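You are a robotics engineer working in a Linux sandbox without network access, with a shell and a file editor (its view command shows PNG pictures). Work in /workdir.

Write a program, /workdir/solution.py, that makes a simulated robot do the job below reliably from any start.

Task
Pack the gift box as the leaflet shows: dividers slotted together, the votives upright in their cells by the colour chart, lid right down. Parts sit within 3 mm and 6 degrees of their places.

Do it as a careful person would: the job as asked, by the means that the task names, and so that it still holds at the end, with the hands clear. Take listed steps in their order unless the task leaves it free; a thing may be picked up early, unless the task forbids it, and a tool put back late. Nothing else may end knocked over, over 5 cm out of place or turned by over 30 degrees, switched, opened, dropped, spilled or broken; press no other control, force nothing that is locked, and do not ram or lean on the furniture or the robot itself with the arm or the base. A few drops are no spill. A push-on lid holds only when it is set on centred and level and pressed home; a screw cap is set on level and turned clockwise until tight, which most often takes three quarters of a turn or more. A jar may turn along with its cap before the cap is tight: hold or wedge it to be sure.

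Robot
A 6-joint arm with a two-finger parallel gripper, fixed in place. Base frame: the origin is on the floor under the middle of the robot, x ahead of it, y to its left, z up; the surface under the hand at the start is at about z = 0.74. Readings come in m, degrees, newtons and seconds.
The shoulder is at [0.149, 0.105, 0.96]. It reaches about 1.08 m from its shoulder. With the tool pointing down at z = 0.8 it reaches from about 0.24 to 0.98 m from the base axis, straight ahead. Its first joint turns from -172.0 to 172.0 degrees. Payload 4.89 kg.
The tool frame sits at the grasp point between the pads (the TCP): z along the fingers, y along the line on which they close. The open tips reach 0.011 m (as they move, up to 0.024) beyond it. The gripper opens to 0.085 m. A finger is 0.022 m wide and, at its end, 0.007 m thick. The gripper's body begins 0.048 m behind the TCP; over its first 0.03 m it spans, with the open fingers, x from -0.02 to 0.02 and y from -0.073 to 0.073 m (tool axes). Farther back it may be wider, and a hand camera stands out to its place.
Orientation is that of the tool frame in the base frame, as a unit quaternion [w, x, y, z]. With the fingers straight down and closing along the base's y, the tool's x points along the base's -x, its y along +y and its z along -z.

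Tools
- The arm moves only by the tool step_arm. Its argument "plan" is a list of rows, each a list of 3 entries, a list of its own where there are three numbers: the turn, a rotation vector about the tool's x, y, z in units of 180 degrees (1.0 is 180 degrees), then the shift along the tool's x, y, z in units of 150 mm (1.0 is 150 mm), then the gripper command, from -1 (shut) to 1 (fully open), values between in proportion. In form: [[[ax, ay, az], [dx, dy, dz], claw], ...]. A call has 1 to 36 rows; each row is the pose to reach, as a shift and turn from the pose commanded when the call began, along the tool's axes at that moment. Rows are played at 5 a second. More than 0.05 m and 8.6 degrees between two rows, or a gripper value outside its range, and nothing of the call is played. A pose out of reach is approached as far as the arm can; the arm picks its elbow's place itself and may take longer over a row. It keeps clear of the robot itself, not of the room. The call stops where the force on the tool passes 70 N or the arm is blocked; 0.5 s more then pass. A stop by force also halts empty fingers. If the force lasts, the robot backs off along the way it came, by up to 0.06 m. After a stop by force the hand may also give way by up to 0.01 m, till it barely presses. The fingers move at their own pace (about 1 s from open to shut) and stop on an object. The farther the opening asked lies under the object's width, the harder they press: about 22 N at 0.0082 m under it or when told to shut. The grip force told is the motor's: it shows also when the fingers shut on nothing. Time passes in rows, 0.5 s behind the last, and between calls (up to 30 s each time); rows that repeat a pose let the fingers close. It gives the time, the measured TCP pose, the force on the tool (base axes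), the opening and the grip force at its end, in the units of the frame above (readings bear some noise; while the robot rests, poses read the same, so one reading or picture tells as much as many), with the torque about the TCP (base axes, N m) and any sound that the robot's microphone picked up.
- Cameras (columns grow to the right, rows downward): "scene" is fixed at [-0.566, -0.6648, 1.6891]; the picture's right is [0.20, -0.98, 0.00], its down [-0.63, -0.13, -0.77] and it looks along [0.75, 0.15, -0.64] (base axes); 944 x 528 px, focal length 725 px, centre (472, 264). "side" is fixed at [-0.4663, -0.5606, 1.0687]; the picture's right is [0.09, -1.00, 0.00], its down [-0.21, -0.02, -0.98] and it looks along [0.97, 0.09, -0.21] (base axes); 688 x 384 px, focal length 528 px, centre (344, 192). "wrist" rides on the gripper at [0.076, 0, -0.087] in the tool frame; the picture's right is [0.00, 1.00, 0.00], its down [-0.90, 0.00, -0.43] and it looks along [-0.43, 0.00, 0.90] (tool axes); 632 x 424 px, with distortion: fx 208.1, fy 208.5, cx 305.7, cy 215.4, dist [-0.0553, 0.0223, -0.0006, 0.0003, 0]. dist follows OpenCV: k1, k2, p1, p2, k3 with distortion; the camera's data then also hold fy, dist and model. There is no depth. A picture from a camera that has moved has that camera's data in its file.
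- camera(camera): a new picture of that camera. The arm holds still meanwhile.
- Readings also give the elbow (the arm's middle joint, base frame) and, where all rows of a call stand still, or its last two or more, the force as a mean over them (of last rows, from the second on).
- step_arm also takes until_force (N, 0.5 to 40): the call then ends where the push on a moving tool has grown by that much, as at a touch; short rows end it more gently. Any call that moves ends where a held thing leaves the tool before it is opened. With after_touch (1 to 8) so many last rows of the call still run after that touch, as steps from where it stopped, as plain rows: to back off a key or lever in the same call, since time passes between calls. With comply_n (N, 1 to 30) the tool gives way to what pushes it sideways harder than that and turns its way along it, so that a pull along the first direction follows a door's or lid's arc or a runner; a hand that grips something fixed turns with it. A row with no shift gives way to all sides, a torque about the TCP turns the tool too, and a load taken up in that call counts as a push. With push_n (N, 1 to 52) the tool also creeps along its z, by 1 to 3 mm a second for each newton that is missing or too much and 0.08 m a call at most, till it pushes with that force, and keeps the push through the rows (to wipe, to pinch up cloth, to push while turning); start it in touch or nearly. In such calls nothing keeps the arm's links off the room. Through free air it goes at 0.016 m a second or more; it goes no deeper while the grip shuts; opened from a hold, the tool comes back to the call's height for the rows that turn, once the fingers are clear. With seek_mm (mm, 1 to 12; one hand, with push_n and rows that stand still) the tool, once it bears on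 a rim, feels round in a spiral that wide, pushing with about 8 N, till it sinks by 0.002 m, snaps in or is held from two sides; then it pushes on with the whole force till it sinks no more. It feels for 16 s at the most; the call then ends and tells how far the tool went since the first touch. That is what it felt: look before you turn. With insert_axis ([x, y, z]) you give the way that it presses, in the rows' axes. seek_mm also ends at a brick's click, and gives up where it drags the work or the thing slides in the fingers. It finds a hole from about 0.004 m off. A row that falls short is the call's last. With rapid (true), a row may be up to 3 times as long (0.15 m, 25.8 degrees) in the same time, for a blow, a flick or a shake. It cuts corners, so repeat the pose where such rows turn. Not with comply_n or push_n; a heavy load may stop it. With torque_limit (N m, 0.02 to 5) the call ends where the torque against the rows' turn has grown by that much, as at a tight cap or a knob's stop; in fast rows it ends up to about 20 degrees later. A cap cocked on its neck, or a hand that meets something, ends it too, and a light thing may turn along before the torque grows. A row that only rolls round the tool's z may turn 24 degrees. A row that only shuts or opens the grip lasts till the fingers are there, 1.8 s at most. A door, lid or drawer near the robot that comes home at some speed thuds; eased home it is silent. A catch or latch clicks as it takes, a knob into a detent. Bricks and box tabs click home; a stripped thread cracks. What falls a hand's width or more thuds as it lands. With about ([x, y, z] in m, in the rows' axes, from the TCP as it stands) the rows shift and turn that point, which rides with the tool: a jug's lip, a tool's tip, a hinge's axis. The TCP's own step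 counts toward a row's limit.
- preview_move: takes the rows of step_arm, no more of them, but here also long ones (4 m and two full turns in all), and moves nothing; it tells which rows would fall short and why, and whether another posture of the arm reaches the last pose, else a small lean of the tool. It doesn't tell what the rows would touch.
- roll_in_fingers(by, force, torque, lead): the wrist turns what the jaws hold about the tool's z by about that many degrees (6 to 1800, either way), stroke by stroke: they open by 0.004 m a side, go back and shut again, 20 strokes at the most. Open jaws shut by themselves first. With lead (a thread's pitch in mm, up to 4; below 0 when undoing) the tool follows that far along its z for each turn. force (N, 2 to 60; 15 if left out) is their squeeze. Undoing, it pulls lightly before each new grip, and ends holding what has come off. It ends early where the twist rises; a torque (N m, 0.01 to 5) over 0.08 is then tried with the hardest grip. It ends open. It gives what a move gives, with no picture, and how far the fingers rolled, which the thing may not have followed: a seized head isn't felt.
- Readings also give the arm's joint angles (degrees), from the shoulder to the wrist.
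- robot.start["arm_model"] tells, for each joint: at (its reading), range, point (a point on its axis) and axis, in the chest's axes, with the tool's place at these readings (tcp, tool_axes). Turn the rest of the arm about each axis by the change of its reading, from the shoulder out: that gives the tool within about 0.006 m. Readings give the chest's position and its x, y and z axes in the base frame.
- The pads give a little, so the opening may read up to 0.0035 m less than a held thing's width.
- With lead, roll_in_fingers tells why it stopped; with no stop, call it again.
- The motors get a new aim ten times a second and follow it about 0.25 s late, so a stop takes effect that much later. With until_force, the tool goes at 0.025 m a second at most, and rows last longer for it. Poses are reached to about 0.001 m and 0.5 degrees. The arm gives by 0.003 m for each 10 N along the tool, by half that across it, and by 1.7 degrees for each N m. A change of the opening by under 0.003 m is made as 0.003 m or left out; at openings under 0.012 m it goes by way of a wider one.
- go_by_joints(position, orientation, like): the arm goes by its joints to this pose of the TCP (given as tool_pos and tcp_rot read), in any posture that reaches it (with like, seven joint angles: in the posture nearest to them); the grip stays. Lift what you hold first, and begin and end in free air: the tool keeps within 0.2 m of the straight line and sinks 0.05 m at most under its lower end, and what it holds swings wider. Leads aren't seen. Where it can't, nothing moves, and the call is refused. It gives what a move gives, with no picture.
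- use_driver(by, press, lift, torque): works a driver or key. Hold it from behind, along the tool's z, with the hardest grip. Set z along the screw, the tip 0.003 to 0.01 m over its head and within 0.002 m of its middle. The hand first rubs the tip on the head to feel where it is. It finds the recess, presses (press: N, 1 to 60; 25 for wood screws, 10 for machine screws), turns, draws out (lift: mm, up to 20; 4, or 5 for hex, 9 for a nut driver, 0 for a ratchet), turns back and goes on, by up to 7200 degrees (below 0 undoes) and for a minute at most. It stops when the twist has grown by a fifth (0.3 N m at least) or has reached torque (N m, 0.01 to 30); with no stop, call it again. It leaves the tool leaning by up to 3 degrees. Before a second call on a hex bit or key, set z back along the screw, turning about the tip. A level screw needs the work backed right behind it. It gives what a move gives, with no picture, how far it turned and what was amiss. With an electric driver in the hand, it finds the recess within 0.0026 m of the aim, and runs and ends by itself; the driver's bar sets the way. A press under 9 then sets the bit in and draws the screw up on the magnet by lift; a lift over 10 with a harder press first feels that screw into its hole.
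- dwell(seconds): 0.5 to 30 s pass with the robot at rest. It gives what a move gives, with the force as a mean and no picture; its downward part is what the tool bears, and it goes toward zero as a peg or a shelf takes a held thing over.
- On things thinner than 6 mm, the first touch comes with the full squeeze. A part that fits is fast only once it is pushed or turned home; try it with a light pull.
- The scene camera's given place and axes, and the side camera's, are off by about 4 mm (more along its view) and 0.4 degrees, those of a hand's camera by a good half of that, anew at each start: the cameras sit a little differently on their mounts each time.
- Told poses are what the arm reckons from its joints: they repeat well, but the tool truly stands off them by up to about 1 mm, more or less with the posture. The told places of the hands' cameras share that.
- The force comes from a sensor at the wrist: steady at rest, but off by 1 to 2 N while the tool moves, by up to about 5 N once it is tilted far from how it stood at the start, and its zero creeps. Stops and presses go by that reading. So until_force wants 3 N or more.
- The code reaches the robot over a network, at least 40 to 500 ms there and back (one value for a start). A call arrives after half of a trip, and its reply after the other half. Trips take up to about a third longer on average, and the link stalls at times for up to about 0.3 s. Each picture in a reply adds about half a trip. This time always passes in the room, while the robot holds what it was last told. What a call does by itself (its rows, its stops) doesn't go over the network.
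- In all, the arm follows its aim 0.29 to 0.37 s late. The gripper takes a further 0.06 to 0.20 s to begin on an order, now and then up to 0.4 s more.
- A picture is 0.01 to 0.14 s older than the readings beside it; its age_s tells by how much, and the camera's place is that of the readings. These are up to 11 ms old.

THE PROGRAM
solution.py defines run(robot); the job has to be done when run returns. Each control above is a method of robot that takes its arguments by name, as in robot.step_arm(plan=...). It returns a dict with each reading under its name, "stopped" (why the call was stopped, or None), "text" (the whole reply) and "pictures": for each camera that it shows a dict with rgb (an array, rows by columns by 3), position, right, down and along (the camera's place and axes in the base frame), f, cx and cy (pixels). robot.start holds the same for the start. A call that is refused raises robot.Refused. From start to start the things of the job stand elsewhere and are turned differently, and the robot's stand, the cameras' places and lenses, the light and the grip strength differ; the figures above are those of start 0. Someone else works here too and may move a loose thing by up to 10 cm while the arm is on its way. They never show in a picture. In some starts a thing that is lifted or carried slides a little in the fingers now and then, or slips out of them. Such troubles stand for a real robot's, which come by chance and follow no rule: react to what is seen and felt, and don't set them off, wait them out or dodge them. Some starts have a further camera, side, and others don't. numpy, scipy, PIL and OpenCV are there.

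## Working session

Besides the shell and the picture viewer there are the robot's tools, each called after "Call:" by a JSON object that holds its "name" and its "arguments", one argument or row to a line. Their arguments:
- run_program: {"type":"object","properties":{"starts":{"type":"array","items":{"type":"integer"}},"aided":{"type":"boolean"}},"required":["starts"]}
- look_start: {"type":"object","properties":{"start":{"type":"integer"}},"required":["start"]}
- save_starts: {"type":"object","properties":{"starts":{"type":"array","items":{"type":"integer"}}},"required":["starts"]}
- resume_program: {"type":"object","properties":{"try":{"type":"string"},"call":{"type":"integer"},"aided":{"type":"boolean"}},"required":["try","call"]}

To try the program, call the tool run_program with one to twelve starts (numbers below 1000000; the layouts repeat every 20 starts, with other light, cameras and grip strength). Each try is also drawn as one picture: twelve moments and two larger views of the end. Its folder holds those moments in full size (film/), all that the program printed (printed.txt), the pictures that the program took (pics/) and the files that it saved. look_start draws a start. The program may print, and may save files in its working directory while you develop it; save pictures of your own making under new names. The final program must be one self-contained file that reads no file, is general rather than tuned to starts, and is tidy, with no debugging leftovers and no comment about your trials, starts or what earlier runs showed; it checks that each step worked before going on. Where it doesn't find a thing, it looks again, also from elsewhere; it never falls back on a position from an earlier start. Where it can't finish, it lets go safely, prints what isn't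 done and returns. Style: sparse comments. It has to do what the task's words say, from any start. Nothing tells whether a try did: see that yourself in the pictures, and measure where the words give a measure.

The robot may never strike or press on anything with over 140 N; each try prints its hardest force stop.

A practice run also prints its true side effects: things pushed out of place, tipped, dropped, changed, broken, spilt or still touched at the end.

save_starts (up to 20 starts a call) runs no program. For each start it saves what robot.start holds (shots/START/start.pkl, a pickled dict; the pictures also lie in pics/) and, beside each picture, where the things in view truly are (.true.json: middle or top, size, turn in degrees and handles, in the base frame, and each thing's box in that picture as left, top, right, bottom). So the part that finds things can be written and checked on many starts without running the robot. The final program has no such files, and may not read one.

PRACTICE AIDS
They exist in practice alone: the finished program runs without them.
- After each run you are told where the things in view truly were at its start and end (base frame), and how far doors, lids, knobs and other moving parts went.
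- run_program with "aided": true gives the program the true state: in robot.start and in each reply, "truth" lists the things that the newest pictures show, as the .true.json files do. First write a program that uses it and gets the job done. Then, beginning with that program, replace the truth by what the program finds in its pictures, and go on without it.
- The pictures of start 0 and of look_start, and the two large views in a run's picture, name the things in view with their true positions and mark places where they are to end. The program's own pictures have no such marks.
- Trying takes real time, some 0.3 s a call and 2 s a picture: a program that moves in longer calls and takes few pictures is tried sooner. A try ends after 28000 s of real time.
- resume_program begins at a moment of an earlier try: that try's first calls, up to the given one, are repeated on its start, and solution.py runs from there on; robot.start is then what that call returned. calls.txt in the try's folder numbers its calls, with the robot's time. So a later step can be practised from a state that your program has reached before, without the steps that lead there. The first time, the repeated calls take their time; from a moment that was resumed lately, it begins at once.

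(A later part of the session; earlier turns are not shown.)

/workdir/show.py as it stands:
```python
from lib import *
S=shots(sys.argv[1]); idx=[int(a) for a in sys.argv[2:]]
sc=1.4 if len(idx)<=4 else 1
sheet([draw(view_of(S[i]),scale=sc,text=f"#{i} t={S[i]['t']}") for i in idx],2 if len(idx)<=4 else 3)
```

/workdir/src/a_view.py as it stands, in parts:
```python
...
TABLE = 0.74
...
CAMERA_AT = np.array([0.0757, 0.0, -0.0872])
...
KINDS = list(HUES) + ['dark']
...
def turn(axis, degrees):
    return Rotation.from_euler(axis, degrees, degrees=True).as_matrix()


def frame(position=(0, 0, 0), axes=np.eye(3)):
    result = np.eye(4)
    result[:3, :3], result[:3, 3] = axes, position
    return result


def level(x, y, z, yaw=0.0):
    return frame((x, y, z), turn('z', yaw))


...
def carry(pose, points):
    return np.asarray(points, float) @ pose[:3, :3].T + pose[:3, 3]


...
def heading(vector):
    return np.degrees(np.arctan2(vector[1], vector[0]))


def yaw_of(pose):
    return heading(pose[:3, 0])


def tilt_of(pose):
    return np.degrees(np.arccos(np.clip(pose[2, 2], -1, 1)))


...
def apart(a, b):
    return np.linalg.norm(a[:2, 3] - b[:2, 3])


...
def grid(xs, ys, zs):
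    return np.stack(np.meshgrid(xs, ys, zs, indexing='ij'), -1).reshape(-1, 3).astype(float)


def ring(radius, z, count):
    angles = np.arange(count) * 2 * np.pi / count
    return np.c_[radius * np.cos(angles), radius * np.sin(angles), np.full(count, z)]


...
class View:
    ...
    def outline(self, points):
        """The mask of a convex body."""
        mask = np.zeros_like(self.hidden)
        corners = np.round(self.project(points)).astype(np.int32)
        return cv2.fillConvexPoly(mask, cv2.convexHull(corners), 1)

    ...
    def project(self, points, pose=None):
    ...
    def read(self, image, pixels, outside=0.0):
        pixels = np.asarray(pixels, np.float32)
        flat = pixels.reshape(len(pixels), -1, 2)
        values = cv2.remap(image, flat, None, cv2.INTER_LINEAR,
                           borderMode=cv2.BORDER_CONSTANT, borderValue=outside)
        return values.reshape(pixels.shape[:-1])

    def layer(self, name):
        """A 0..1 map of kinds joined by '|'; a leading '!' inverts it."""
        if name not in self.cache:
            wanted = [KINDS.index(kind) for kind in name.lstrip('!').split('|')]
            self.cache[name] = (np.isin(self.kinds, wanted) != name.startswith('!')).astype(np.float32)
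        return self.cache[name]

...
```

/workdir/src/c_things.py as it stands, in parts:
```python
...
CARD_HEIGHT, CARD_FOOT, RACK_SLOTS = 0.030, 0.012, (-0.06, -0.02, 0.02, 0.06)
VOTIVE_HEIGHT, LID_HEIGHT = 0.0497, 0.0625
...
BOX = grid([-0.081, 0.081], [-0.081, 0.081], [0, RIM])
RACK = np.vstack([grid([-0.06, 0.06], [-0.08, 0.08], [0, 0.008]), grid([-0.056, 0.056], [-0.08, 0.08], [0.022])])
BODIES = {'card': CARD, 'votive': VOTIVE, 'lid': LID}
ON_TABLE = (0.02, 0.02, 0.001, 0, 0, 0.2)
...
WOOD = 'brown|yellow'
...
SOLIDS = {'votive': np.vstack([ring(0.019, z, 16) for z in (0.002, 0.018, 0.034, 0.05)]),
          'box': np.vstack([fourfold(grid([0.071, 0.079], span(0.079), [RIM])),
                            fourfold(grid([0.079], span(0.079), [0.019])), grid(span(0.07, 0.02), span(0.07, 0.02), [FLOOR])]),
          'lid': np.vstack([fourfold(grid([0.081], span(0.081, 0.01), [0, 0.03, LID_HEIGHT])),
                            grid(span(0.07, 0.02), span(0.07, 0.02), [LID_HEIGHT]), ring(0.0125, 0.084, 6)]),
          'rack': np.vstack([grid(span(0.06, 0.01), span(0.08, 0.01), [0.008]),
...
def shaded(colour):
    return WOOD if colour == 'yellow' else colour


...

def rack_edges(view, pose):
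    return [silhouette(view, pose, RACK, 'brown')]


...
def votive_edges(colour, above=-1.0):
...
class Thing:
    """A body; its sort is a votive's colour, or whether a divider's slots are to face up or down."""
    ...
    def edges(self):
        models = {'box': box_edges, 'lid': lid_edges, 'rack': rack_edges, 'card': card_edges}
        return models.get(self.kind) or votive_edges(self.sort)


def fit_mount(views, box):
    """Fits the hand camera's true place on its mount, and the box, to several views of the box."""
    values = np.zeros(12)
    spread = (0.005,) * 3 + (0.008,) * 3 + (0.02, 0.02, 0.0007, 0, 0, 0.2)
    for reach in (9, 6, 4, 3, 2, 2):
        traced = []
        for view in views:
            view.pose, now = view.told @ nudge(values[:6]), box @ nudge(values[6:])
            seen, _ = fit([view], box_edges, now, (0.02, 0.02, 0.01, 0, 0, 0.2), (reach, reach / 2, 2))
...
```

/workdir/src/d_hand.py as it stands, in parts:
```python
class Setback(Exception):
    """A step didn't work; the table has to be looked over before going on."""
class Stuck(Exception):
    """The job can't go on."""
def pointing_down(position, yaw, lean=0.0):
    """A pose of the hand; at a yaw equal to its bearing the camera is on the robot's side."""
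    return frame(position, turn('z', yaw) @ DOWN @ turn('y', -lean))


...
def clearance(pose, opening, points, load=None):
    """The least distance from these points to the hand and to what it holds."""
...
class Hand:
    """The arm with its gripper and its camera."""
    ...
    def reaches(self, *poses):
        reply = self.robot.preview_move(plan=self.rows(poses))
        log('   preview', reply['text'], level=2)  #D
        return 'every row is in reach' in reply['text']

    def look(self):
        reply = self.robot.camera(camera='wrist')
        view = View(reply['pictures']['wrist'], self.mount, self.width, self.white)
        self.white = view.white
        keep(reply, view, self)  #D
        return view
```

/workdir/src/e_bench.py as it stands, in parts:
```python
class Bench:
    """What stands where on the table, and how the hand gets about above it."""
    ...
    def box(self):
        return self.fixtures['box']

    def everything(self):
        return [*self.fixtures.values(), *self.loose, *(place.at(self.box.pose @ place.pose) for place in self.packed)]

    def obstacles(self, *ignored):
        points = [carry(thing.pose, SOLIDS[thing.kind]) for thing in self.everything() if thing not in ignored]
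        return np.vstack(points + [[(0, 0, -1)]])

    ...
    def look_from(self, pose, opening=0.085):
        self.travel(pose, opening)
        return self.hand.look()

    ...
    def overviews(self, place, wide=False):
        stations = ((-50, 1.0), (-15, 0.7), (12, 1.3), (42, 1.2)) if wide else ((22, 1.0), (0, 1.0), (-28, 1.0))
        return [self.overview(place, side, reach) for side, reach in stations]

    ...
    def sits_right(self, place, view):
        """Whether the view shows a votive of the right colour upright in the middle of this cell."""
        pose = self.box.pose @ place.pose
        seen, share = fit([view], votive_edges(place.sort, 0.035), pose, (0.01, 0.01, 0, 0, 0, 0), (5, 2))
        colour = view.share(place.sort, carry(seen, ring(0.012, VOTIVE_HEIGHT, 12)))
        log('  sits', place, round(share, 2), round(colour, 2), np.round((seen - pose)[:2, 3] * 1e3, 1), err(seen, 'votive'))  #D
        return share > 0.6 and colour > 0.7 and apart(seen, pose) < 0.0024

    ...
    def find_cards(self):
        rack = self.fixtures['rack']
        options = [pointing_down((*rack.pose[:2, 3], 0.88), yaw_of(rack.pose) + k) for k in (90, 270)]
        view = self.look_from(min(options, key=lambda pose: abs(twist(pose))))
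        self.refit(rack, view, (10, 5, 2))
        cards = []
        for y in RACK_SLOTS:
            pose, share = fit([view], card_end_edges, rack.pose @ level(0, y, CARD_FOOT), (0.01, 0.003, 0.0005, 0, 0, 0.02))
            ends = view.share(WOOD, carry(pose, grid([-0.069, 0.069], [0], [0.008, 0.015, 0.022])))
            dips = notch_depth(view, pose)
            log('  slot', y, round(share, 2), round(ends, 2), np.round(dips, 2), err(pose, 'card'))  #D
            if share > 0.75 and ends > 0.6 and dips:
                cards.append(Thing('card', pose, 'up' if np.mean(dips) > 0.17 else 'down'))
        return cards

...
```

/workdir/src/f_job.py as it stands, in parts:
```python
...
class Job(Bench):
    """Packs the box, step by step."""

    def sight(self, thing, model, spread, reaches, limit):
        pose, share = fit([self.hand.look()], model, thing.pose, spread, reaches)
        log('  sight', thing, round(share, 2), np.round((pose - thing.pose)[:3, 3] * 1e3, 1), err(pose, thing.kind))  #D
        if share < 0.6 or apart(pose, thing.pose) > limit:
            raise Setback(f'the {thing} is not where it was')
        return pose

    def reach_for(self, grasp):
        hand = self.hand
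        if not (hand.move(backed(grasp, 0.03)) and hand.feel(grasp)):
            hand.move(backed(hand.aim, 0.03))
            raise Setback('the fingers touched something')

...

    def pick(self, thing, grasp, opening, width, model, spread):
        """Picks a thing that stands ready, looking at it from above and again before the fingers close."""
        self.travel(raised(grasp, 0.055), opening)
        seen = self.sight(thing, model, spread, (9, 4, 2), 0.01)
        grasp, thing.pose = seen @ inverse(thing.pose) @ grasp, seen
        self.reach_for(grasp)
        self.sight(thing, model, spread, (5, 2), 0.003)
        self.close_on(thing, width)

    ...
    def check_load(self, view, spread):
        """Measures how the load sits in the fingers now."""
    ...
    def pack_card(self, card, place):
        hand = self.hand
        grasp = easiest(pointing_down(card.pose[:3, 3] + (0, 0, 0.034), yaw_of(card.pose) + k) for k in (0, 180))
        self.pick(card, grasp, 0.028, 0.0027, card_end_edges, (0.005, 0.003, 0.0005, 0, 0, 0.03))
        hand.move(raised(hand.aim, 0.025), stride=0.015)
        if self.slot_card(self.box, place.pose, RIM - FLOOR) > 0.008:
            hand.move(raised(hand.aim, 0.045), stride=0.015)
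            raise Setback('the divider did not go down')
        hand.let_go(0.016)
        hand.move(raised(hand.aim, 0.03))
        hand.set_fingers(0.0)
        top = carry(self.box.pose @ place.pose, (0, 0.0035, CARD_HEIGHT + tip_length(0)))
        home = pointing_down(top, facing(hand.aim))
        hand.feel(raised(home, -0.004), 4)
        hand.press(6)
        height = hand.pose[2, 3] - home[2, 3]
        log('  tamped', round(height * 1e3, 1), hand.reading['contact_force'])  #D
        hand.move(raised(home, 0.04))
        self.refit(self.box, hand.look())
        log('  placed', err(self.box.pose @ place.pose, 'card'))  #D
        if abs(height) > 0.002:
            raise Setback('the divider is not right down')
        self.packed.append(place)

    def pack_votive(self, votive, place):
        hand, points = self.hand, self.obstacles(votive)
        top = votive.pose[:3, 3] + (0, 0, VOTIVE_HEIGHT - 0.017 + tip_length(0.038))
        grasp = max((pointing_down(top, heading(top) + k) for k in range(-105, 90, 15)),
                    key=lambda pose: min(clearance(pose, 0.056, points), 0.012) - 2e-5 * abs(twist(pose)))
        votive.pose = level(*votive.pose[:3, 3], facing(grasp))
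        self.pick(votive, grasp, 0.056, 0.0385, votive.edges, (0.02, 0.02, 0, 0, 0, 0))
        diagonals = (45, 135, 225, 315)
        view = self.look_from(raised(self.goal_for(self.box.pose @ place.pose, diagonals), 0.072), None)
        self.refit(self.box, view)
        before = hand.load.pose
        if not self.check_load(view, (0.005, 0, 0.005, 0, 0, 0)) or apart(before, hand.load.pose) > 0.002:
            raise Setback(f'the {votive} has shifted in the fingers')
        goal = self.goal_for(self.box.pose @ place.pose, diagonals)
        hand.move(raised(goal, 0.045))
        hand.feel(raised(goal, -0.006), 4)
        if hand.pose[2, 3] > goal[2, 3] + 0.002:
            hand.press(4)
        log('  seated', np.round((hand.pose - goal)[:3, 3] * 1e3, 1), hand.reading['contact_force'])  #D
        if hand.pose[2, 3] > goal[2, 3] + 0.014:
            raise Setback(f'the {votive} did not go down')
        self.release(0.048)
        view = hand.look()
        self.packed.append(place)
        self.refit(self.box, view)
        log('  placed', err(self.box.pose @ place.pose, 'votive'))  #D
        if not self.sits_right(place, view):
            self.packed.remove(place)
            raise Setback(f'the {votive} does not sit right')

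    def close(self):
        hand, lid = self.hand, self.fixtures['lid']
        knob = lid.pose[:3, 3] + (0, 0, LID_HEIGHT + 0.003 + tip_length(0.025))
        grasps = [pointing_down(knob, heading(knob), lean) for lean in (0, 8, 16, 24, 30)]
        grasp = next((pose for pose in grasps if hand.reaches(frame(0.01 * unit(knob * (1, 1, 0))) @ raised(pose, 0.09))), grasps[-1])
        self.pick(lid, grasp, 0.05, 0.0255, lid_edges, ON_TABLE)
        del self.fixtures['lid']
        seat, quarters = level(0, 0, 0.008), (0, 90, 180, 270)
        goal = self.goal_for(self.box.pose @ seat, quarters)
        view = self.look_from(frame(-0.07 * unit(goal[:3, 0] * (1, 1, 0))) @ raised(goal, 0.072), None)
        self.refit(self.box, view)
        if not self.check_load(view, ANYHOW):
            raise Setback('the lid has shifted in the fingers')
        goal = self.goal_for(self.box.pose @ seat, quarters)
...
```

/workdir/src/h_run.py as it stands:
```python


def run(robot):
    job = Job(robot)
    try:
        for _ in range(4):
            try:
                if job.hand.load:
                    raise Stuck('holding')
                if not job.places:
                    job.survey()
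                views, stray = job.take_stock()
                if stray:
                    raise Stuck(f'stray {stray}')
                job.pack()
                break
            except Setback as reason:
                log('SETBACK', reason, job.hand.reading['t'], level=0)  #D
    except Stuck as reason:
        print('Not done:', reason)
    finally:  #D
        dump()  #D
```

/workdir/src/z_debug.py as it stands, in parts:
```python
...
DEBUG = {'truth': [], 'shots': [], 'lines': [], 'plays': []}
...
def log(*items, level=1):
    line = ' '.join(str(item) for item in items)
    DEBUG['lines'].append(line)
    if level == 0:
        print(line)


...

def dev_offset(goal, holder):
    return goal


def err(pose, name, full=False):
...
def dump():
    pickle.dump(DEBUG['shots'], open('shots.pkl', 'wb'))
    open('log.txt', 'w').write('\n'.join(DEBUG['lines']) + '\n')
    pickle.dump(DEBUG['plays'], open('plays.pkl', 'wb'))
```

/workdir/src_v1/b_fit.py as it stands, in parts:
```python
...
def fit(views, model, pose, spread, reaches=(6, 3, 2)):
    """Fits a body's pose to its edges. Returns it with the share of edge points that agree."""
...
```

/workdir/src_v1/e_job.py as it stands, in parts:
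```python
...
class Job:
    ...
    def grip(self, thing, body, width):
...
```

Call:
{"name": "run_program", "arguments": {
  "starts": [14,18,2],
  "aided": true
}}

```text
start 14: the program ran to its end; ended at 292 s after 158 calls; force stops 0; side effects: none; picture: runs/011_start14/film.png
truly, at the start (base frame, m): gift box middle [0.361, -0.398, 0.76], turned 72.0 degrees; card divider middle [0.489, -0.224, 0.767], turned -106.0 degrees; card divider middle [0.527, -0.236, 0.767], turned -106.0 degrees; card divider middle [0.566, -0.247, 0.767], turned -106.0 degrees; card divider middle [0.604, -0.258, 0.767], turned -106.0 degrees; votive middle [0.168, -0.424, 0.768], turned 56.0 degrees; votive middle [0.225, -0.488, 0.768], turned 29.0 degrees; votive middle [0.298, -0.637, 0.768], turned -129.0 degrees; votive middle [0.093, -0.545, 0.768], turned 21.0 degrees; votive middle [0.286, -0.543, 0.768], turned 137.0 degrees; votive middle [0.216, -0.577, 0.768], turned 65.0 degrees; votive middle [0.089, -0.676, 0.768], turned -96.0 degrees; votive middle [0.161, -0.656, 0.768], turned -53.0 degrees; votive middle [0.192, -0.746, 0.768], turned -73.0 degrees; gift lid middle [0.756, -0.073, 0.782], turned -167.0 degrees
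truly, at the end (base frame, m): gift box middle [0.362, -0.399, 0.76], turned 73.0 degrees; card divider middle [0.385, -0.406, 0.763], turned -107.0 degrees; card divider middle [0.339, -0.391, 0.763], turned -107.0 degrees; card divider middle [0.355, -0.421, 0.763], turned -17.0 degrees; card divider middle [0.369, -0.376, 0.763], turned -17.0 degrees; votive middle [0.363, -0.399, 0.776], turned 77.0 degrees; votive middle [0.394, -0.458, 0.776], turned 47.0 degrees; votive middle [0.331, -0.341, 0.776], turned -116.0 degrees; votive middle [0.093, -0.545, 0.768], turned 21.0 degrees; votive middle [0.286, -0.543, 0.768], turned 137.0 degrees; votive middle [0.216, -0.577, 0.768], turned 65.0 degrees; votive middle [0.089, -0.676, 0.768], turned -96.0 degrees; votive middle [0.161, -0.656, 0.768], turned -53.0 degrees; votive middle [0.192, -0.746, 0.768], turned -73.0 degrees; gift lid middle [0.756, -0.073, 0.782], turned -167.0 degrees; divider rack middle [0.546, -0.241, 0.751], turned -106.0 degrees
SETBACK the pink votive does not sit right 277.1
Not done: stray pink votive

start 18: the program ran to its end; ended at 118 s after 67 calls; force stops 0; side effects: none; picture: runs/011_start18/film.png
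truly, at the start (base frame, m): gift box middle [0.592, -0.454, 0.76], turned -130.0 degrees; card divider middle [0.647, -0.208, 0.767], turned -135.0 degrees; card divider middle [0.675, -0.236, 0.767], turned -135.0 degrees; card divider middle [0.704, -0.265, 0.767], turned -135.0 degrees; card divider middle [0.732, -0.293, 0.767], turned -135.0 degrees; votive middle [0.377, -0.469, 0.768], turned -149.0 degrees; votive middle [0.441, -0.588, 0.768], turned -146.0 degrees; votive middle [0.484, -0.53, 0.768], turned 141.0 degrees; votive middle [0.302, -0.423, 0.768], turned 60.0 degrees; votive middle [0.317, -0.585, 0.768], turned -44.0 degrees; votive middle [0.491, -0.629, 0.768], turned -54.0 degrees; votive middle [0.192, -0.556, 0.768], turned 160.0 degrees; votive middle [0.248, -0.615, 0.768], turned 15.0 degrees; votive middle [0.298, -0.767, 0.768], turned -128.0 degrees; gift lid middle [0.936, -0.187, 0.782], turned -65.0 degrees
truly, at the end (base frame, m): gift box middle [0.592, -0.454, 0.76], turned -130.0 degrees; card divider middle [0.649, -0.209, 0.767], turned -135.0 degrees; card divider middle [0.61, -0.47, 0.763], turned 50.0 degrees; card divider middle [0.704, -0.265, 0.767], turned -135.0 degrees; card divider middle [0.732, -0.293, 0.767], turned -135.0 degrees; votive middle [0.377, -0.469, 0.768], turned -149.0 degrees; votive middle [0.441, -0.588, 0.768], turned -146.0 degrees; votive middle [0.484, -0.53, 0.768], turned 141.0 degrees; votive middle [0.302, -0.423, 0.768], turned 60.0 degrees; votive middle [0.317, -0.585, 0.768], turned -44.0 degrees; votive middle [0.491, -0.629, 0.768], turned -54.0 degrees; votive middle [0.192, -0.556, 0.768], turned 160.0 degrees; votive middle [0.248, -0.615, 0.768], turned 15.0 degrees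; votive middle [0.298, -0.767, 0.768], turned -128.0 degrees; gift lid middle [0.936, -0.187, 0.782], turned -65.0 degrees; divider rack middle [0.69, -0.251, 0.751], turned -135.0 degrees
SETBACK the divider (slots up) slipped out of the fingers 101.9
Not done: stray divider (slots up)

start 2: the program ran to its end; ended at 411 s after 248 calls; force stops 0; side effects: none; picture: runs/011_start2/film.png
truly, at the start (base frame, m): gift box middle [0.518, -0.307, 0.76], turned -137.0 degrees; card divider middle [0.643, -0.144, 0.767], turned -147.0 degrees; card divider middle [0.665, -0.177, 0.767], turned -147.0 degrees; card divider middle [0.687, -0.211, 0.767], turned -147.0 degrees; card divider middle [0.709, -0.244, 0.767], turned -147.0 degrees; votive middle [0.398, -0.21, 0.768], turned 24.0 degrees; votive middle [0.399, -0.438, 0.768], turned 43.0 degrees; votive middle [0.472, -0.499, 0.768], turned 42.0 degrees; votive middle [0.331, -0.317, 0.768], turned -162.0 degrees; votive middle [0.308, -0.483, 0.768], turned 38.0 degrees; votive middle [0.352, -0.55, 0.768], turned -42.0 degrees; votive middle [0.189, -0.421, 0.768], turned -96.0 degrees; votive middle [0.258, -0.588, 0.768], turned -155.0 degrees; votive middle [0.378, -0.621, 0.768], turned 123.0 degrees; gift lid middle [0.856, -0.055, 0.782], turned -86.0 degrees; divider rack middle [0.676, -0.194, 0.751], turned -147.0 degrees
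truly, at the end (base frame, m): gift box middle [0.518, -0.307, 0.76], turned -137.0 degrees; card divider middle [0.502, -0.29, 0.763], turned -137.0 degrees; card divider middle [0.535, -0.325, 0.763], turned -137.0 degrees; card divider middle [0.501, -0.323, 0.763], turned 133.0 degrees; card divider middle [0.536, -0.291, 0.763], turned 133.0 degrees; votive middle [0.516, -0.375, 0.776], turned -26.0 degrees; votive middle [0.518, -0.306, 0.776], turned 103.0 degrees; votive middle [0.521, -0.239, 0.776], turned 101.0 degrees; votive middle [0.586, -0.31, 0.776], turned -103.0 degrees; votive middle [0.483, -0.339, 0.776], turned 108.0 degrees; votive middle [0.487, -0.271, 0.776], turned 28.0 degrees; votive middle [0.553, -0.274, 0.776], turned -17.0 degrees; votive middle [0.451, -0.305, 0.776], turned -75.0 degrees; votive middle [0.55, -0.341, 0.776], turned -165.0 degrees; gift lid middle [0.518, -0.306, 0.79], turned -137.0 degrees; divider rack middle [0.676, -0.194, 0.751], turned -147.0 degrees
```

```bash
cd /workdir && grep -v '^   ' runs/011_start18/log.txt | cut -c1-170 | sed -n '7,200p' | grep -v '^pink\|^blue\|^yellow'; grep 'sits\|held\|tamped\|seated' runs/011_start14/log.txt runs/011_start2/log.txt | cut -d: -f2 | cut -c1-150
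```

```text
chart 0.99 (0.4800,-0.8080,0.7400) yaw -116.00 tilt 0.0 ['blue', 'yellow', 'pink', 'yellow', 'pink', 'blue', 'pink', 'blue', 'yellow']
calibrated [-0.93  1.49 -1.61] [-0.11  0.17 -0.03] (0.5909,-0.4542,0.7400) yaw 50.05 tilt 0.0 [1.   0.97 1.   1.  ] #8 [truth-est [ 1.1  0.2 -0. ] yaw -0.1 tilt 0]
box 0.6 (0.5909,-0.4542,0.7400) yaw 48.00 tilt 0.0
lid 0.63 (0.9359,-0.1842,0.7400) yaw 24.00 tilt 0.0
rack 0.7 (0.6890,-0.2530,0.7400) yaw 42.00 tilt 0.0
chart 0.68 (0.4750,-0.8080,0.7400) yaw -112.00 tilt 0.0
leaflet 0.78 (0.7440,-0.5380,0.7400) yaw -129.00 tilt 0.0
lid 0.97 (0.9366,-0.1864,0.7418) yaw 25.31 tilt 0.3
  refit rack 0.68 shift [0.1 2.4 0.6] 2.48 #12 [truth-est [ 0.9 -0.4 -0.6] yaw 0.5 tilt 0]
  slot -0.06 1.0 1.0 [0.03 0.01] #12 [truth-est [ 0.6 -0.2 -0.3] yaw 0.7 tilt 180]
  slot -0.02 1.0 1.0 [0.02 0.04] #12 [truth-est [ 0.9 -0.2 -0.1] yaw 0.6 tilt 180]
  slot 0.02 1.0 1.0 [0.36 0.34] #12 [truth-est [ 0.2  0.4 -0.2] yaw 0.5 tilt 0]
  slot 0.06 1.0 1.0 [0.25 0.36] #12 [truth-est [ 0.3 -0.2 -0.4] yaw 0.5 tilt 0]
PACK divider (slots up)
  sight divider (slots up) 1.0 [ 0.   0.2 -0.1] #13 [truth-est [ 0.2  0.2 -0.2] yaw 0.5 tilt 0]
  sight divider (slots up) 1.0 [ 0.3 -0.3 -0.1] #14 [truth-est [-0.2  0.6 -0.1] yaw 0.5 tilt 0]
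  grip 0.0026 18.6
  refit box 1.0 shift [-0.1  0.2 -0.2] 1.98 #15 [truth-est [ 1.2 -0.1  0.2] yaw 0.0 tilt 0]
  held 1.0 [ 0.1 -0.8  0. ] [ 0.    0.   -0.13] #15 [truth-est [ 1.  -0.9 -0.6] yaw -0.2 tilt 0]
  seated [ 0.2 -0.3  0.7] [-0.3, 1.1, 5.2]
  tamped -0.2 [-0.2, 1.7, 6.0]
  refit box 1.0 shift [ 0.6  0.2 -0. ] -0.21 #16 [truth-est [ 0.6 -0.3  0.2] yaw 0.2 tilt 0]
  placed #16 [truth-est [ 0.5 -0.9  0.6] yaw 0.2 tilt 0]
PACK divider (slots up)
  sight divider (slots up) 1.0 [0.1 0.  0. ] #17 [truth-est [ 0.1 -0.2 -0.4] yaw 0.5 tilt 0]
  sight divider (slots up) 1.0 [ 0.3 -0.  -0. ] #18 [truth-est [-0.2 -0.2 -0.4] yaw 0.5 tilt 0]
  grip 0.0026 18.9
SETBACK the divider (slots up) slipped out of the fingers 101.9
box 0.6 (0.5914,-0.4537,0.7400) yaw 48.00 tilt 0.0
lid 0.63 (0.9364,-0.1887,0.7400) yaw 24.00 tilt 0.0
rack 0.73 (0.6891,-0.2506,0.7400) yaw 42.00 tilt 0.0
chart 0.7 (0.4750,-0.8080,0.7400) yaw -112.00 tilt 0.0
leaflet 0.74 (0.7390,-0.5380,0.7400) yaw -129.00 tilt 0.0
lid 0.97 (0.9365,-0.1865,0.7419) yaw 25.31 tilt 0.3
  refit box 1.0 shift [-0.  -0.2  0.2] 1.76 #22 [truth-est [ 0.7 -0.1 -0.2] yaw 0.2 tilt 0]
  refit rack 0.68 shift [-0.1  0.1  0.5] 2.47 #23 [truth-est [ 1.  -0.5 -0.5] yaw 0.5 tilt 0]
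  slot -0.06 1.0 1.0 [0.02 0.01] #23 [truth-est [ 0.9  0.1 -0.1] yaw 0.6 tilt 180]
  slot -0.02 1.0 1.0 [0.03 0.04] #23 [truth-est [ 1.1 -0.2 -0.1] yaw 0.5 tilt 180]
  slot 0.02 0.0 0.0 [0.07 0.13] #23 [truth-est [-25.9  27.2  -0.5] yaw 0.5 tilt 10]
  slot 0.06 0.56 1.0 [0.35 0.39] #23 [truth-est [-0.3  1.8 -0.5] yaw 0.5 tilt 10]
  held 0.99 [-0.   0.2  0. ] [-0.   -0.   -0.21] #15 [truth-est [ 0.3 -0.8 -0.1] yaw -0.1 tilt 0]
  seated [ 0.3 -0.4  0.4] [-0.2, 1.1, 5.4]
  tamped -0.2 [-0.4, 0.5, 5.6]
  held 0.95 [ 0.4 -0.2 -0. ] [ 0.    0.   -0.17] #19 [truth-est [-0.3 -0.6  0.2] yaw 0.2 tilt 0]
  seated [-0.1 -0.3  0.4] [0.1, 0.6, 5.2]
  tamped -0.4 [-0.2, 0.6, 5.2]
  held 0.98 [-0.   0.2  0. ] [ 0.    0.   -0.08] #23 [truth-est [0.1 0.  0.1] yaw 0.0 tilt 180]
  seated [-0.1 -0.3  0.4] [-0.2, 0.8, 5.7]
  tamped -0.0 [-0.2, 0.6, 5.4]
  held 0.99 [ 0.1 -0.   0. ] [0.   0.   0.01] #27 [truth-est [-0.4 -0.6 -0.7] yaw -0.2 tilt 180]
  seated [ 0.1 -0.2  0.6] [-0.1, 0.6, 6.4]
  tamped -0.3 [-0.8, 0.2, 6.8]
  held 0.9 [0.1 0.  0.4] [ 0. -0.  0.] #31
  seated [ 0.6 -0.2  0.9] [1.1, -0.1, 1.2]
  sits pink votive 0.9 1.0 [ 1.1 -0.7] #32 [truth-est [-0.7  0.6  0.5] yaw 0.0 tilt 0]
  held 0.94 [-0.9 -0.   0.5] [ 0. -0. -0.] #35 [truth-est [ 0.8 -0.9 -0.9] yaw 0.0 tilt 0]
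  seated [ 0.2 -0.5  1.2] [0.6, -0.6, 1.1]
  sits pink votive 0.94 1.0 [ 0.8 -1.1] #36 [truth-est [-0.2  0.2  0.5] yaw 0.0 tilt 0]
  held 1.0 [-0.7  0.   0.9] [ 0. -0.  0.] #39 [truth-est [-0.3 -0.6 -1.4] yaw 0.0 tilt 0]
  seated [-0.1 -1.   1.7] [0.7, -1.0, 1.4]
  sits pink votive 0.91 1.0 [ 0.8 -2.3] #40 [truth-est [-0.9  0.1  0.8] yaw 0.0 tilt 0]
  sits pink votive 1.0 1.0 [ 1.2 -0.7] #44 [truth-est [-1.   0.7  0.5] yaw 0.0 tilt 0]
  sits pink votive 1.0 1.0 [ 0.8 -0.8] #44 [truth-est [-0.3 -0.   0.5] yaw 0.0 tilt 0]
  held 0.97 [-0.2 -0.3  0. ] [ 0.   -0.   -0.38] #15 [truth-est [ 0.9 -0.3  0.2] yaw 0.3 tilt 0]
  seated [ 0.3 -0.2  0.2] [-0.8, -0.2, 4.7]
  tamped -0.4 [-1.7, 1.1, 5.1]
  held 0.98 [-0.1  0.1 -0. ] [-0.    0.   -0.14] #19 [truth-est [ 1.  -0.6 -1. ] yaw 0.0 tilt 0]
  seated [ 0.5 -0.1  0.5] [-1.3, 1.0, 5.5]
  tamped -0.6 [-1.0, 0.7, 5.3]
  held 0.99 [ 0.3 -0.1  0. ] [-0.    0.   -0.06] #23 [truth-est [ 0.6 -0.5 -0.3] yaw 0.0 tilt 180]
  seated [ 0.6 -0.4  0.1] [-1.5, 0.9, 5.7]
  tamped -0.4 [-1.3, 0.3, 4.9]
  held 0.99 [-0.1 -0.   0. ] [-0.   -0.   -0.17] #27 [truth-est [ 0.5 -0.7 -0.8] yaw 0.3 tilt 180]
  seated [ 0.4 -0.   0.7] [-0.9, 0.6, 4.9]
  tamped -0.0 [-1.1, 1.0, 6.6]
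  held 1.0 [-0.4  0.   0.9] [ 0.  0. -0.] #31
  seated [ 0.2 -0.2  1. ] [-0.4, -0.5, 0.1]
  sits pink votive 1.0 1.0 [-0.4 -1.1] #32 [truth-est [-0.  -0.2  0.1] yaw 0.0 tilt 0]
  held 1.0 [-0.4  0.   1.2] [-0. -0. -0.] #35 [truth-est [ 1.2 -0.2 -1.6] yaw 0.0 tilt 0]
  seated [0.1 0.4 1.1] [-0.8, -0.7, 1.0]
  sits pink votive 0.96 1.0 [0.9 0.9] #36 [truth-est [-0.5 -0.6 -0.3] yaw 0.0 tilt 0]
  held 0.72 [-0.5  0.   1.1] [-0. -0. -0.] #39 [truth-est [ 0.8 -0.2 -1.2] yaw 0.0 tilt 0]
  seated [0.3 0.4 1.2] [-0.3, -0.3, 1.2]
  sits pink votive 0.98 1.0 [1.3 1.2] #40 [truth-est [-0.4 -0.2  0. ] yaw 0.0 tilt 0]
  held 0.64 [-1.9  0.  -4.7] [ 0. -0.  0.] #43 [truth-est [ 2.  -0.8 -3.8] yaw 0.0 tilt 2]
  seated [-0.2 -0.8  4. ] [-0.5, -0.5, 2.8]
  sits blue votive 1.0 1.0 [ 1.3 -0.7] #44 [truth-est [-0.4 -0.7 -0.1] yaw 0.0 tilt 0]
  held 0.97 [0.1 0.  0.4] [0. 0. 0.] #47 [truth-est [ 0.6  0.  -0.8] yaw 0.0 tilt 0]
  seated [-0.5 -0.5  0.7] [-0.1, 0.2, 0.2]
  sits blue votive 0.94 1.0 [0.1 0.4] #48 [truth-est [-0.1 -0.7 -0.1] yaw 0.0 tilt 0]
  held 1.0 [-0.2  0.   0.9] [ 0. -0. -0.] #51 [truth-est [ 1.5 -0.1 -1.6] yaw 0.0 tilt 0]
  seated [0.8 0.3 1.3] [0.0, 0.0, 0.5]
  sits blue votive 0.9 1.0 [1.4 1.2] #52 [truth-est [-0.7 -0.6 -0.1] yaw 0.0 tilt 0]
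  held 0.85 [0.3 0.  0.3] [0. 0. 0.] #55 [truth-est [ 0.1 -0.  -1.1] yaw 0.0 tilt 0]
  seated [-0.  -0.1  0.5] [-0.4, -0.8, -0.1]
  sits yellow votive 1.0 1.0 [0.4 0.5] #56 [truth-est [-0.5 -0.4 -0.1] yaw 0.0 tilt 0]
  held 0.66 [0.5 0.  0.2] [ 0. -0.  0.] #59 [truth-est [ 0.1 -0.2 -0.6] yaw 0.0 tilt 0]
  seated [-0.4 -0.2  0.3] [-0.2, -0.1, 0.7]
  sits yellow votive 0.88 1.0 [0.7 1. ] #60 [truth-est [-0.2 -0.4  0.1] yaw 0.0 tilt 0]
  held 1.0 [-0.7  0.   1.9] [-0.  0.  0.] #63 [truth-est [ 1.6 -0.5 -2. ] yaw 0.0 tilt 0]
  seated [-0.2 -0.1  1.7] [-0.7, -0.5, 1.3]
  sits yellow votive 0.91 1.0 [1.1 0.2] #64 [truth-est [-0.8 -0.2 -0.1] yaw 0.0 tilt 0]
  sits pink votive 1.0 1.0 [ 0.1 -0.9] #65 [truth-est [-0.3 -0.4  0.1] yaw 0.0 tilt 0]
  sits pink votive 1.0 1.0 [0.3 0.5] #65 [truth-est [ 0.1 -0.3  0.1] yaw 0.0 tilt 0]
  sits pink votive 0.94 1.0 [1.2 1.5] #65 [truth-est [-0.2 -0.7  0.1] yaw 0.0 tilt 0]
  sits blue votive 1.0 1.0 [ 1.1 -1. ] #65 [truth-est [-0.1 -0.4  0.1] yaw 0.0 tilt 0]
  sits blue votive 1.0 1.0 [-0.6 -0. ] #65 [truth-est [ 0.9 -0.3  0.1] yaw 0.0 tilt 0]
  sits blue votive 0.81 1.0 [0.6 1.2] #65 [truth-est [ 0.3 -0.9  0.1] yaw 0.0 tilt 0]
  sits yellow votive 1.0 1.0 [0.  0.2] #65 [truth-est [-0.1 -0.   0.1] yaw 0.0 tilt 0]
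  sits yellow votive 1.0 1.0 [0.5 0.8] #65 [truth-est [ 0.  -0.1  0.1] yaw 0.0 tilt 0]
  sits yellow votive 0.9 1.0 [ 0.1 -0.3] #65 [truth-est [0.7 0.1 0.1] yaw 0.0 tilt 0]
  held 0.8 [ 0.8 -0.1  0.2] [ 0.28 -0.46  0.05] #68 [truth-est [ 0.  -0.3 -1.6] yaw 0.2 tilt 0]
  seated [ 0.2 -0.3  1.4] [-2.3, 2.8, 16.9]
```

```bash
cd /workdir && cat > t15.py <<'EOF'
import glob,re,numpy as np
np.set_printoptions(suppress=True,precision=2)
rows=[]
for f in glob.glob('runs/0[01][0789]_*/log.txt')+glob.glob('runs/011_*/log.txt'):
    P=[]
    for l in open(f):
        m=re.match(r"   play (\d+) (\{.*?\}) ([\d.]+) \((.*?)\) yaw.*miss \[(.*?)\] ([\d.]+) \[.*?\] ([\d.]+) ?(.*)",l)
        if m: P.append((m[2],np.array(eval(m[4])),np.array(m[5].split(),float),float(m[7]),m[8]))
    for a,b,c in zip(P,P[1:],P[2:]):
        if 'until' in c[0] and b[0]=='{}' and b[1][2]<a[1][2]-.005 and np.linalg.norm((b[1]-a[1])[:2])<.005 and not b[4]:
            u=c[1][:2]/np.linalg.norm(c[1][:2]); R=np.array([u,[-u[1],u[0]]])
            rows.append([*(R@a[2][:2]),*(R@b[2][:2]),*(R@c[2][:2]),.0375<c[3]<.039])
r=np.array(rows)
for name,s in (('pick',r[r[:,6]==0]),('place votive',r[r[:,6]==1])):
    print(name,len(s),'mean',s.mean(0)[:6],'sd',s.std(0)[:6])
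    for k in (0,1):
        A=np.c_[s[:,k],s[:,2+k],np.ones(len(s))]; co=np.linalg.lstsq(A,s[:,4+k],rcond=None)[0]; print('  axis',k,co,'resid',(A@co-s[:,4+k]).std().round(2),'max',np.abs(s[:,4+k]).max().round(2))
EOF
python3 t15.py; python3 show.py 11.18 23
```

```text
pick 271 mean [-0.07 -0.04  0.02  0.    0.09  0.02] sd [0.53 0.41 0.36 0.35 0.31 0.33]
  axis 0 [-0.11  0.19  0.08] resid 0.3 max 0.95
  axis 1 [-0.2   0.25  0.01] resid 0.3 max 0.91
place votive 155 mean [-0.08  0.15  0.02 -0.15  0.11 -0.19] sd [0.65 0.44 0.36 0.35 0.38 0.34]
  axis 0 [-0.13  0.39  0.09] resid 0.33 max 1.31
  axis 1 [-0.28  0.28 -0.1 ] resid 0.28 max 1.02
```

View /workdir/pics/a.png

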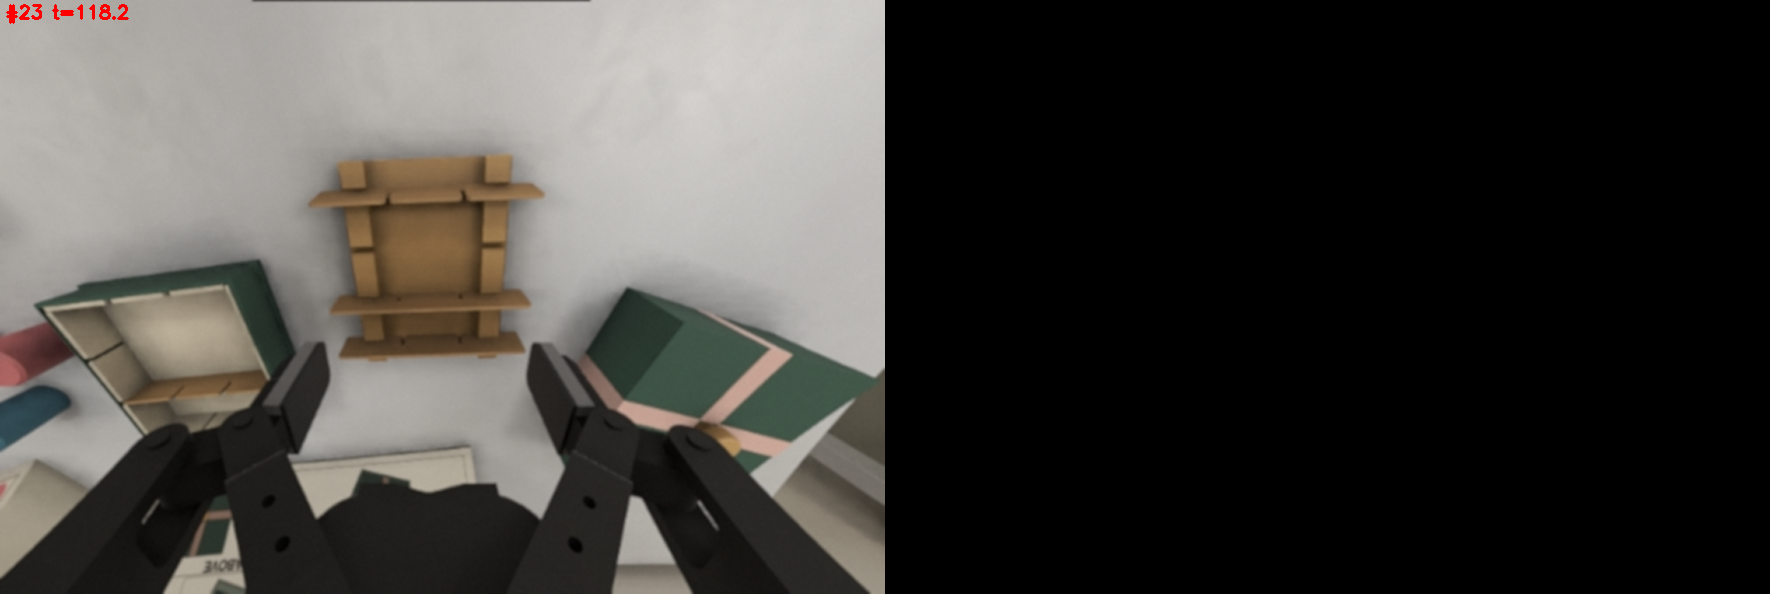

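```bash
cd /workdir && python3 - <<'EOF'
p='src/c_things.py'; s=open(p).read()
s=s.replace('''        return models.get(self.kind) or votive_edges(self.sort)
''','''        return models.get(self.kind) or votive_edges(self.sort)

    def measure(self, view):
        """Where a part that stands ready is seen, and the share of its edges that agree."""
        if self.kind != 'card':
            return fit([view], self.edges, self.pose, (0.02, 0.02, 0, 0, 0, 0.2 * (self.kind == 'lid')), (9, 4, 2))
        fits = [fit([view], card_end_edges, self.pose @ frame(axes=turn('x', lean)), (0.01, 0.003, 0.0005, 0.05, 0, 0.02))
                for lean in (0, -9, 9)]
        pose, share = max(fits, key=lambda item: round(item[1], 1))
        return pose, share
''')
s=s.replace('''        pose, share = max(fits, key=lambda item: round(item[1], 1))
        return pose, share
''','''        return max(fits, key=lambda item: round(item[1], 1))
''')
s=s.replace('''def rack_edges(''','''def righted(pose):
    """A pose stood upright, as a divider that leans in the rack is by the grip."""
    return level(*carry(pose, (0, 0, 0.005))[:2], pose[2, 3], yaw_of(pose))


def rack_edges(''')
open(p,'w').write(s)

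p='src/e_bench.py'; s=open(p).read()
s=s.replace('''            pose, share = fit([view], card_end_edges, rack.pose @ level(0, y, CARD_FOOT), (0.01, 0.003, 0.0005, 0, 0, 0.02))
''','''            pose, share = Thing('card', rack.pose @ level(0, y, CARD_FOOT)).measure(view)
''')
s=s.replace("cards.append(Thing('card', pose, 'up'","cards.append(Thing('card', righted(pose), 'up'")
s=s.replace("np.round(dips, 2), err(pose, 'card'))","np.round(dips, 2), round(tilt_of(pose), 1), err(pose, 'card'))")
open(p,'w').write(s)

p='src/f_job.py'; s=open(p).read()
a=s.index("    def sight("); b=s.index("    def reach_for")
s=s[:a]+'''    def sight(self, thing, limit):
        pose, share = thing.measure(self.hand.look())
        log('  sight', thing, round(share, 2), np.round((righted(pose) - thing.pose)[:3, 3] * 1e3, 1), round(tilt_of(pose), 1), err(pose, thing.kind))  #D
        if share < 0.6 or apart(righted(pose), thing.pose) > limit:
            raise Setback(f'the {thing} is not where it was')
        return righted(pose)

'''+s[b:]
s=s.replace("def pick(self, thing, grasp, opening, width, model, spread):","def pick(self, thing, grasp, opening, width):")
s=s.replace("self.sight(thing, model, spread, (9, 4, 2), 0.01)","self.sight(thing, 0.01)").replace("self.sight(thing, model, spread, (5, 2), 0.003)","self.sight(thing, 0.003)")
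s=s.replace(", card_end_edges, (0.005, 0.003, 0.0005, 0, 0, 0.03))",")").replace(", votive.edges, (0.02, 0.02, 0, 0, 0, 0))",")").replace("0.0255, lid_edges, ON_TABLE)","0.0255)")
s=s.replace('''        before = hand.load.pose
        if not self.check_load(view, (0.005, 0, 0.005, 0, 0, 0)) or apart(before, hand.load.pose) > 0.002:
            raise Setback(f'the {votive} has shifted in the fingers')
''','')
s=s.replace("apart(seen, pose) < 0.0024","apart(seen, pose) < 0.0025")
open(p,'w').write(s)

p='src/z_debug.py'; s=open(p).read()
s=s.replace("def dev_offset(goal, holder):\n    return goal\n",'''import json, os
DEV = json.load(open('/workdir/dev.json')) if os.path.exists('/workdir/dev.json') else {}
RNG = np.random.default_rng()


def dev_offset(goal, holder):
    if 'offset' not in DEV or holder.kind != 'box':
        return goal
    a = RNG.uniform(0, 2 * np.pi)
    d, yaw = DEV['offset'][0] * np.array([np.cos(a), np.sin(a)]), RNG.choice([-1, 1]) * DEV['offset'][1]
    log('  offset', np.round(d, 1), yaw)
    return goal @ level(d[0] / 1e3, d[1] / 1e3, 0, yaw)


_play = Hand.play


def dev_play(self, poses, **options):
    """Lets go of the load at a random point of a carry, to practise the recoveries."""
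    drops = DEV.get('drop', [])
    if self.load and drops and not options and getattr(self, 'carrying', False):
        if DEBUG.get('load') is not self.load:
            DEBUG['load'] = self.load
            DEBUG['at'] = None
            if self.load.kind == drops[0][0] and RNG.random() < drops[0][1] and not DEBUG.get('rescuing'):
                DEBUG['at'] = RNG.uniform(*drops[0][2:4])
        if DEBUG['at'] is not None:
            goal, start = DEBUG['goal'], DEBUG['start']
            for k, pose in enumerate(poses):
                if 1 - apart(pose, goal) / apart(start, goal) >= DEBUG['at'] - 1e-6:
                    plan = self.rows(poses[:k + 3])
                    for row in plan[k:]:
                        row[2] = (self.width + 0.008) / 0.0425 - 1
                    self.reading = self.robot.step_arm(plan=plan)
                    self.aim, self.unsure = self.pose, True
                    log('DROPPED', self.load, round(DEBUG['at'], 2), self.reading['t'], level=0)
                    drops.pop(0)
                    DEBUG['at'] = None
                    return _play(self, [self.aim] * 2)
    return _play(self, poses, **options)


Hand.play = dev_play
_travel = Bench.travel


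def dev_travel(self, goal, opening=None):
    DEBUG['goal'], DEBUG['start'] = goal, self.hand.aim
    self.hand.carrying = True
    try:
        return _travel(self, goal, opening)
    finally:
        self.hand.carrying = False


Bench.travel = dev_travel
''')
open(p,'w').write(s)
EOF
cat > src/g_rescue.py <<'EOF'


def palette(thing):
    shades = {'card': WOOD, 'rack': WOOD, 'knob': WOOD, 'lid': 'green|ribbon', 'box': 'green'}
    return shades.get(thing.kind) or (shaded(thing.sort) if thing.sort else '|'.join(KINDS))


def gaze(spot, yaw, slant, distance):
    """The hand's pose from which its camera sees the spot, this far off the vertical."""
    pose = pointing_down((0, 0, 0), yaw, slant - 17)
    eye = spot + distance * turn('z', yaw) @ (-np.sin(np.radians(slant)), 0, np.cos(np.radians(slant)))
    return frame(eye - pose[:3, :3] @ CAMERA_AT) @ pose


class Rescuer(Job):
    """Gets parts that have fallen or jammed back to where they can be picked as usual."""

    def evidence(self, view, part):
        """+1 where the part's colour shows and no known thing accounts for it, -1 where another colour shows."""
        known = [thing for thing in self.everything() if thing is not part]
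        known += [Thing('knob', thing.pose) for thing in known if thing.kind == 'lid']
        hulls = {'knob': np.vstack([ring(0.014, z, 8) for z in (LID_HEIGHT, 0.085)]), 'rack': RACK, 'box': BOX, **SOLIDS, **BODIES}
        explained = np.zeros_like(view.hidden)
        for thing in known:
            if set(palette(thing).split('|')) & set(palette(part).split('|')):
                explained |= view.outline(carry(thing.pose, hulls[thing.kind]))
        explained = cv2.dilate(explained, np.ones((7, 7), np.uint8))
        shown = view.layer(palette(part))
        return np.float32((shown * (1 - explained) + shown - 1) * (1 - view.hidden))

    def spot_stray(self, views, part):
        """The place on the table where most of the part's colour is unaccounted for, or None."""
        low, high = self.ground[:, 0].min(0) - 0.2, self.ground[:, 0].max(0) + 0.2
        xs, ys = (np.arange(a, b, 0.005) for a, b in zip(low, high))
        votes = []
        for z in (0.003, 0.018, 0.033, 0.048, 0.063):
            points = grid(xs, ys, [TABLE + z]).reshape(len(xs), len(ys), 3)
            seen = np.array([view.read(self.evidence(view, part), view.project(points)) for view in views])
            votes.append(((seen > 0.5).sum(0) >= 2) & (seen.sum(0) > 1))
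        votes = np.float32(votes)
        density = ndimage.gaussian_filter(votes.max(0), 4)
        i, j = np.unravel_index(density.argmax(), density.shape)
        log('  stray density', round(float(density[i, j]), 2), xs[i].round(3), ys[j].round(3))  #D
        if density[i, j] < 0.03:
            return None
        _, rows, columns = np.nonzero(votes)
        near = np.hypot(rows - i, columns - j) < (8 if part.kind == 'votive' else 32)
        return np.array([xs[rows[near]].mean(), ys[columns[near]].mean(), TABLE + 0.025])

    def close_views(self, spot, part):
        views, points = [], self.obstacles()
        distance = {'votive': 0.21, 'card': 0.24, 'lid': 0.33}[part.kind]
        for yaw, slant in ((-95, 30), (-12, 35), (-12, 5), (70, 30)):
            options = [gaze(spot, heading(spot) - 12 + (yaw + 12) * share, slant, distance + extra)
                       for share in (1, 0.7, 0.4) for extra in (0, 0.05)]
            pose = next((pose for pose in options if clearance(pose, 0.085, points) > 0.02 and self.hand.reaches(pose)), None)
            if pose is not None:
                views.append(self.look_from(pose))
        return views

    def rescue(self, views, part):
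        DEBUG['rescuing'] = True  #D
        spot = self.spot_stray(views, part)
        if spot is None:
            spot = self.spot_stray(views + self.overviews(self.box.pose[:2, 3], wide=True), part)
        if spot is None:
            raise Setback(f'the {part} was not found')
        first = len(DEBUG['shots'])  #D
        views = self.close_views(spot, part)
        pickle.dump(dict(first=first, spot=spot, part=vars(part), things=[vars(t) for t in self.everything() if t is not part], ground=self.ground), open(f'stray{first}.pkl', 'wb'))  #D
        raise Stuck('stray')
EOF
python3 - <<'EOF'
p='/workdir/src/h_run.py'; s=open(p).read()
s=s.replace("Job(robot)","Rescuer(robot)").replace("raise Stuck(f'stray {stray}')","job.rescue(views, stray)")
open(p,'w').write(s)
EOF
echo '{"drop": [["card", 0.45, 0.0, 1.0], ["card", 1, 0.1, 1.0]], "offset": [1.5, 0.5]}' > dev.json; python3 build.py
```

```text
1313 lines
```

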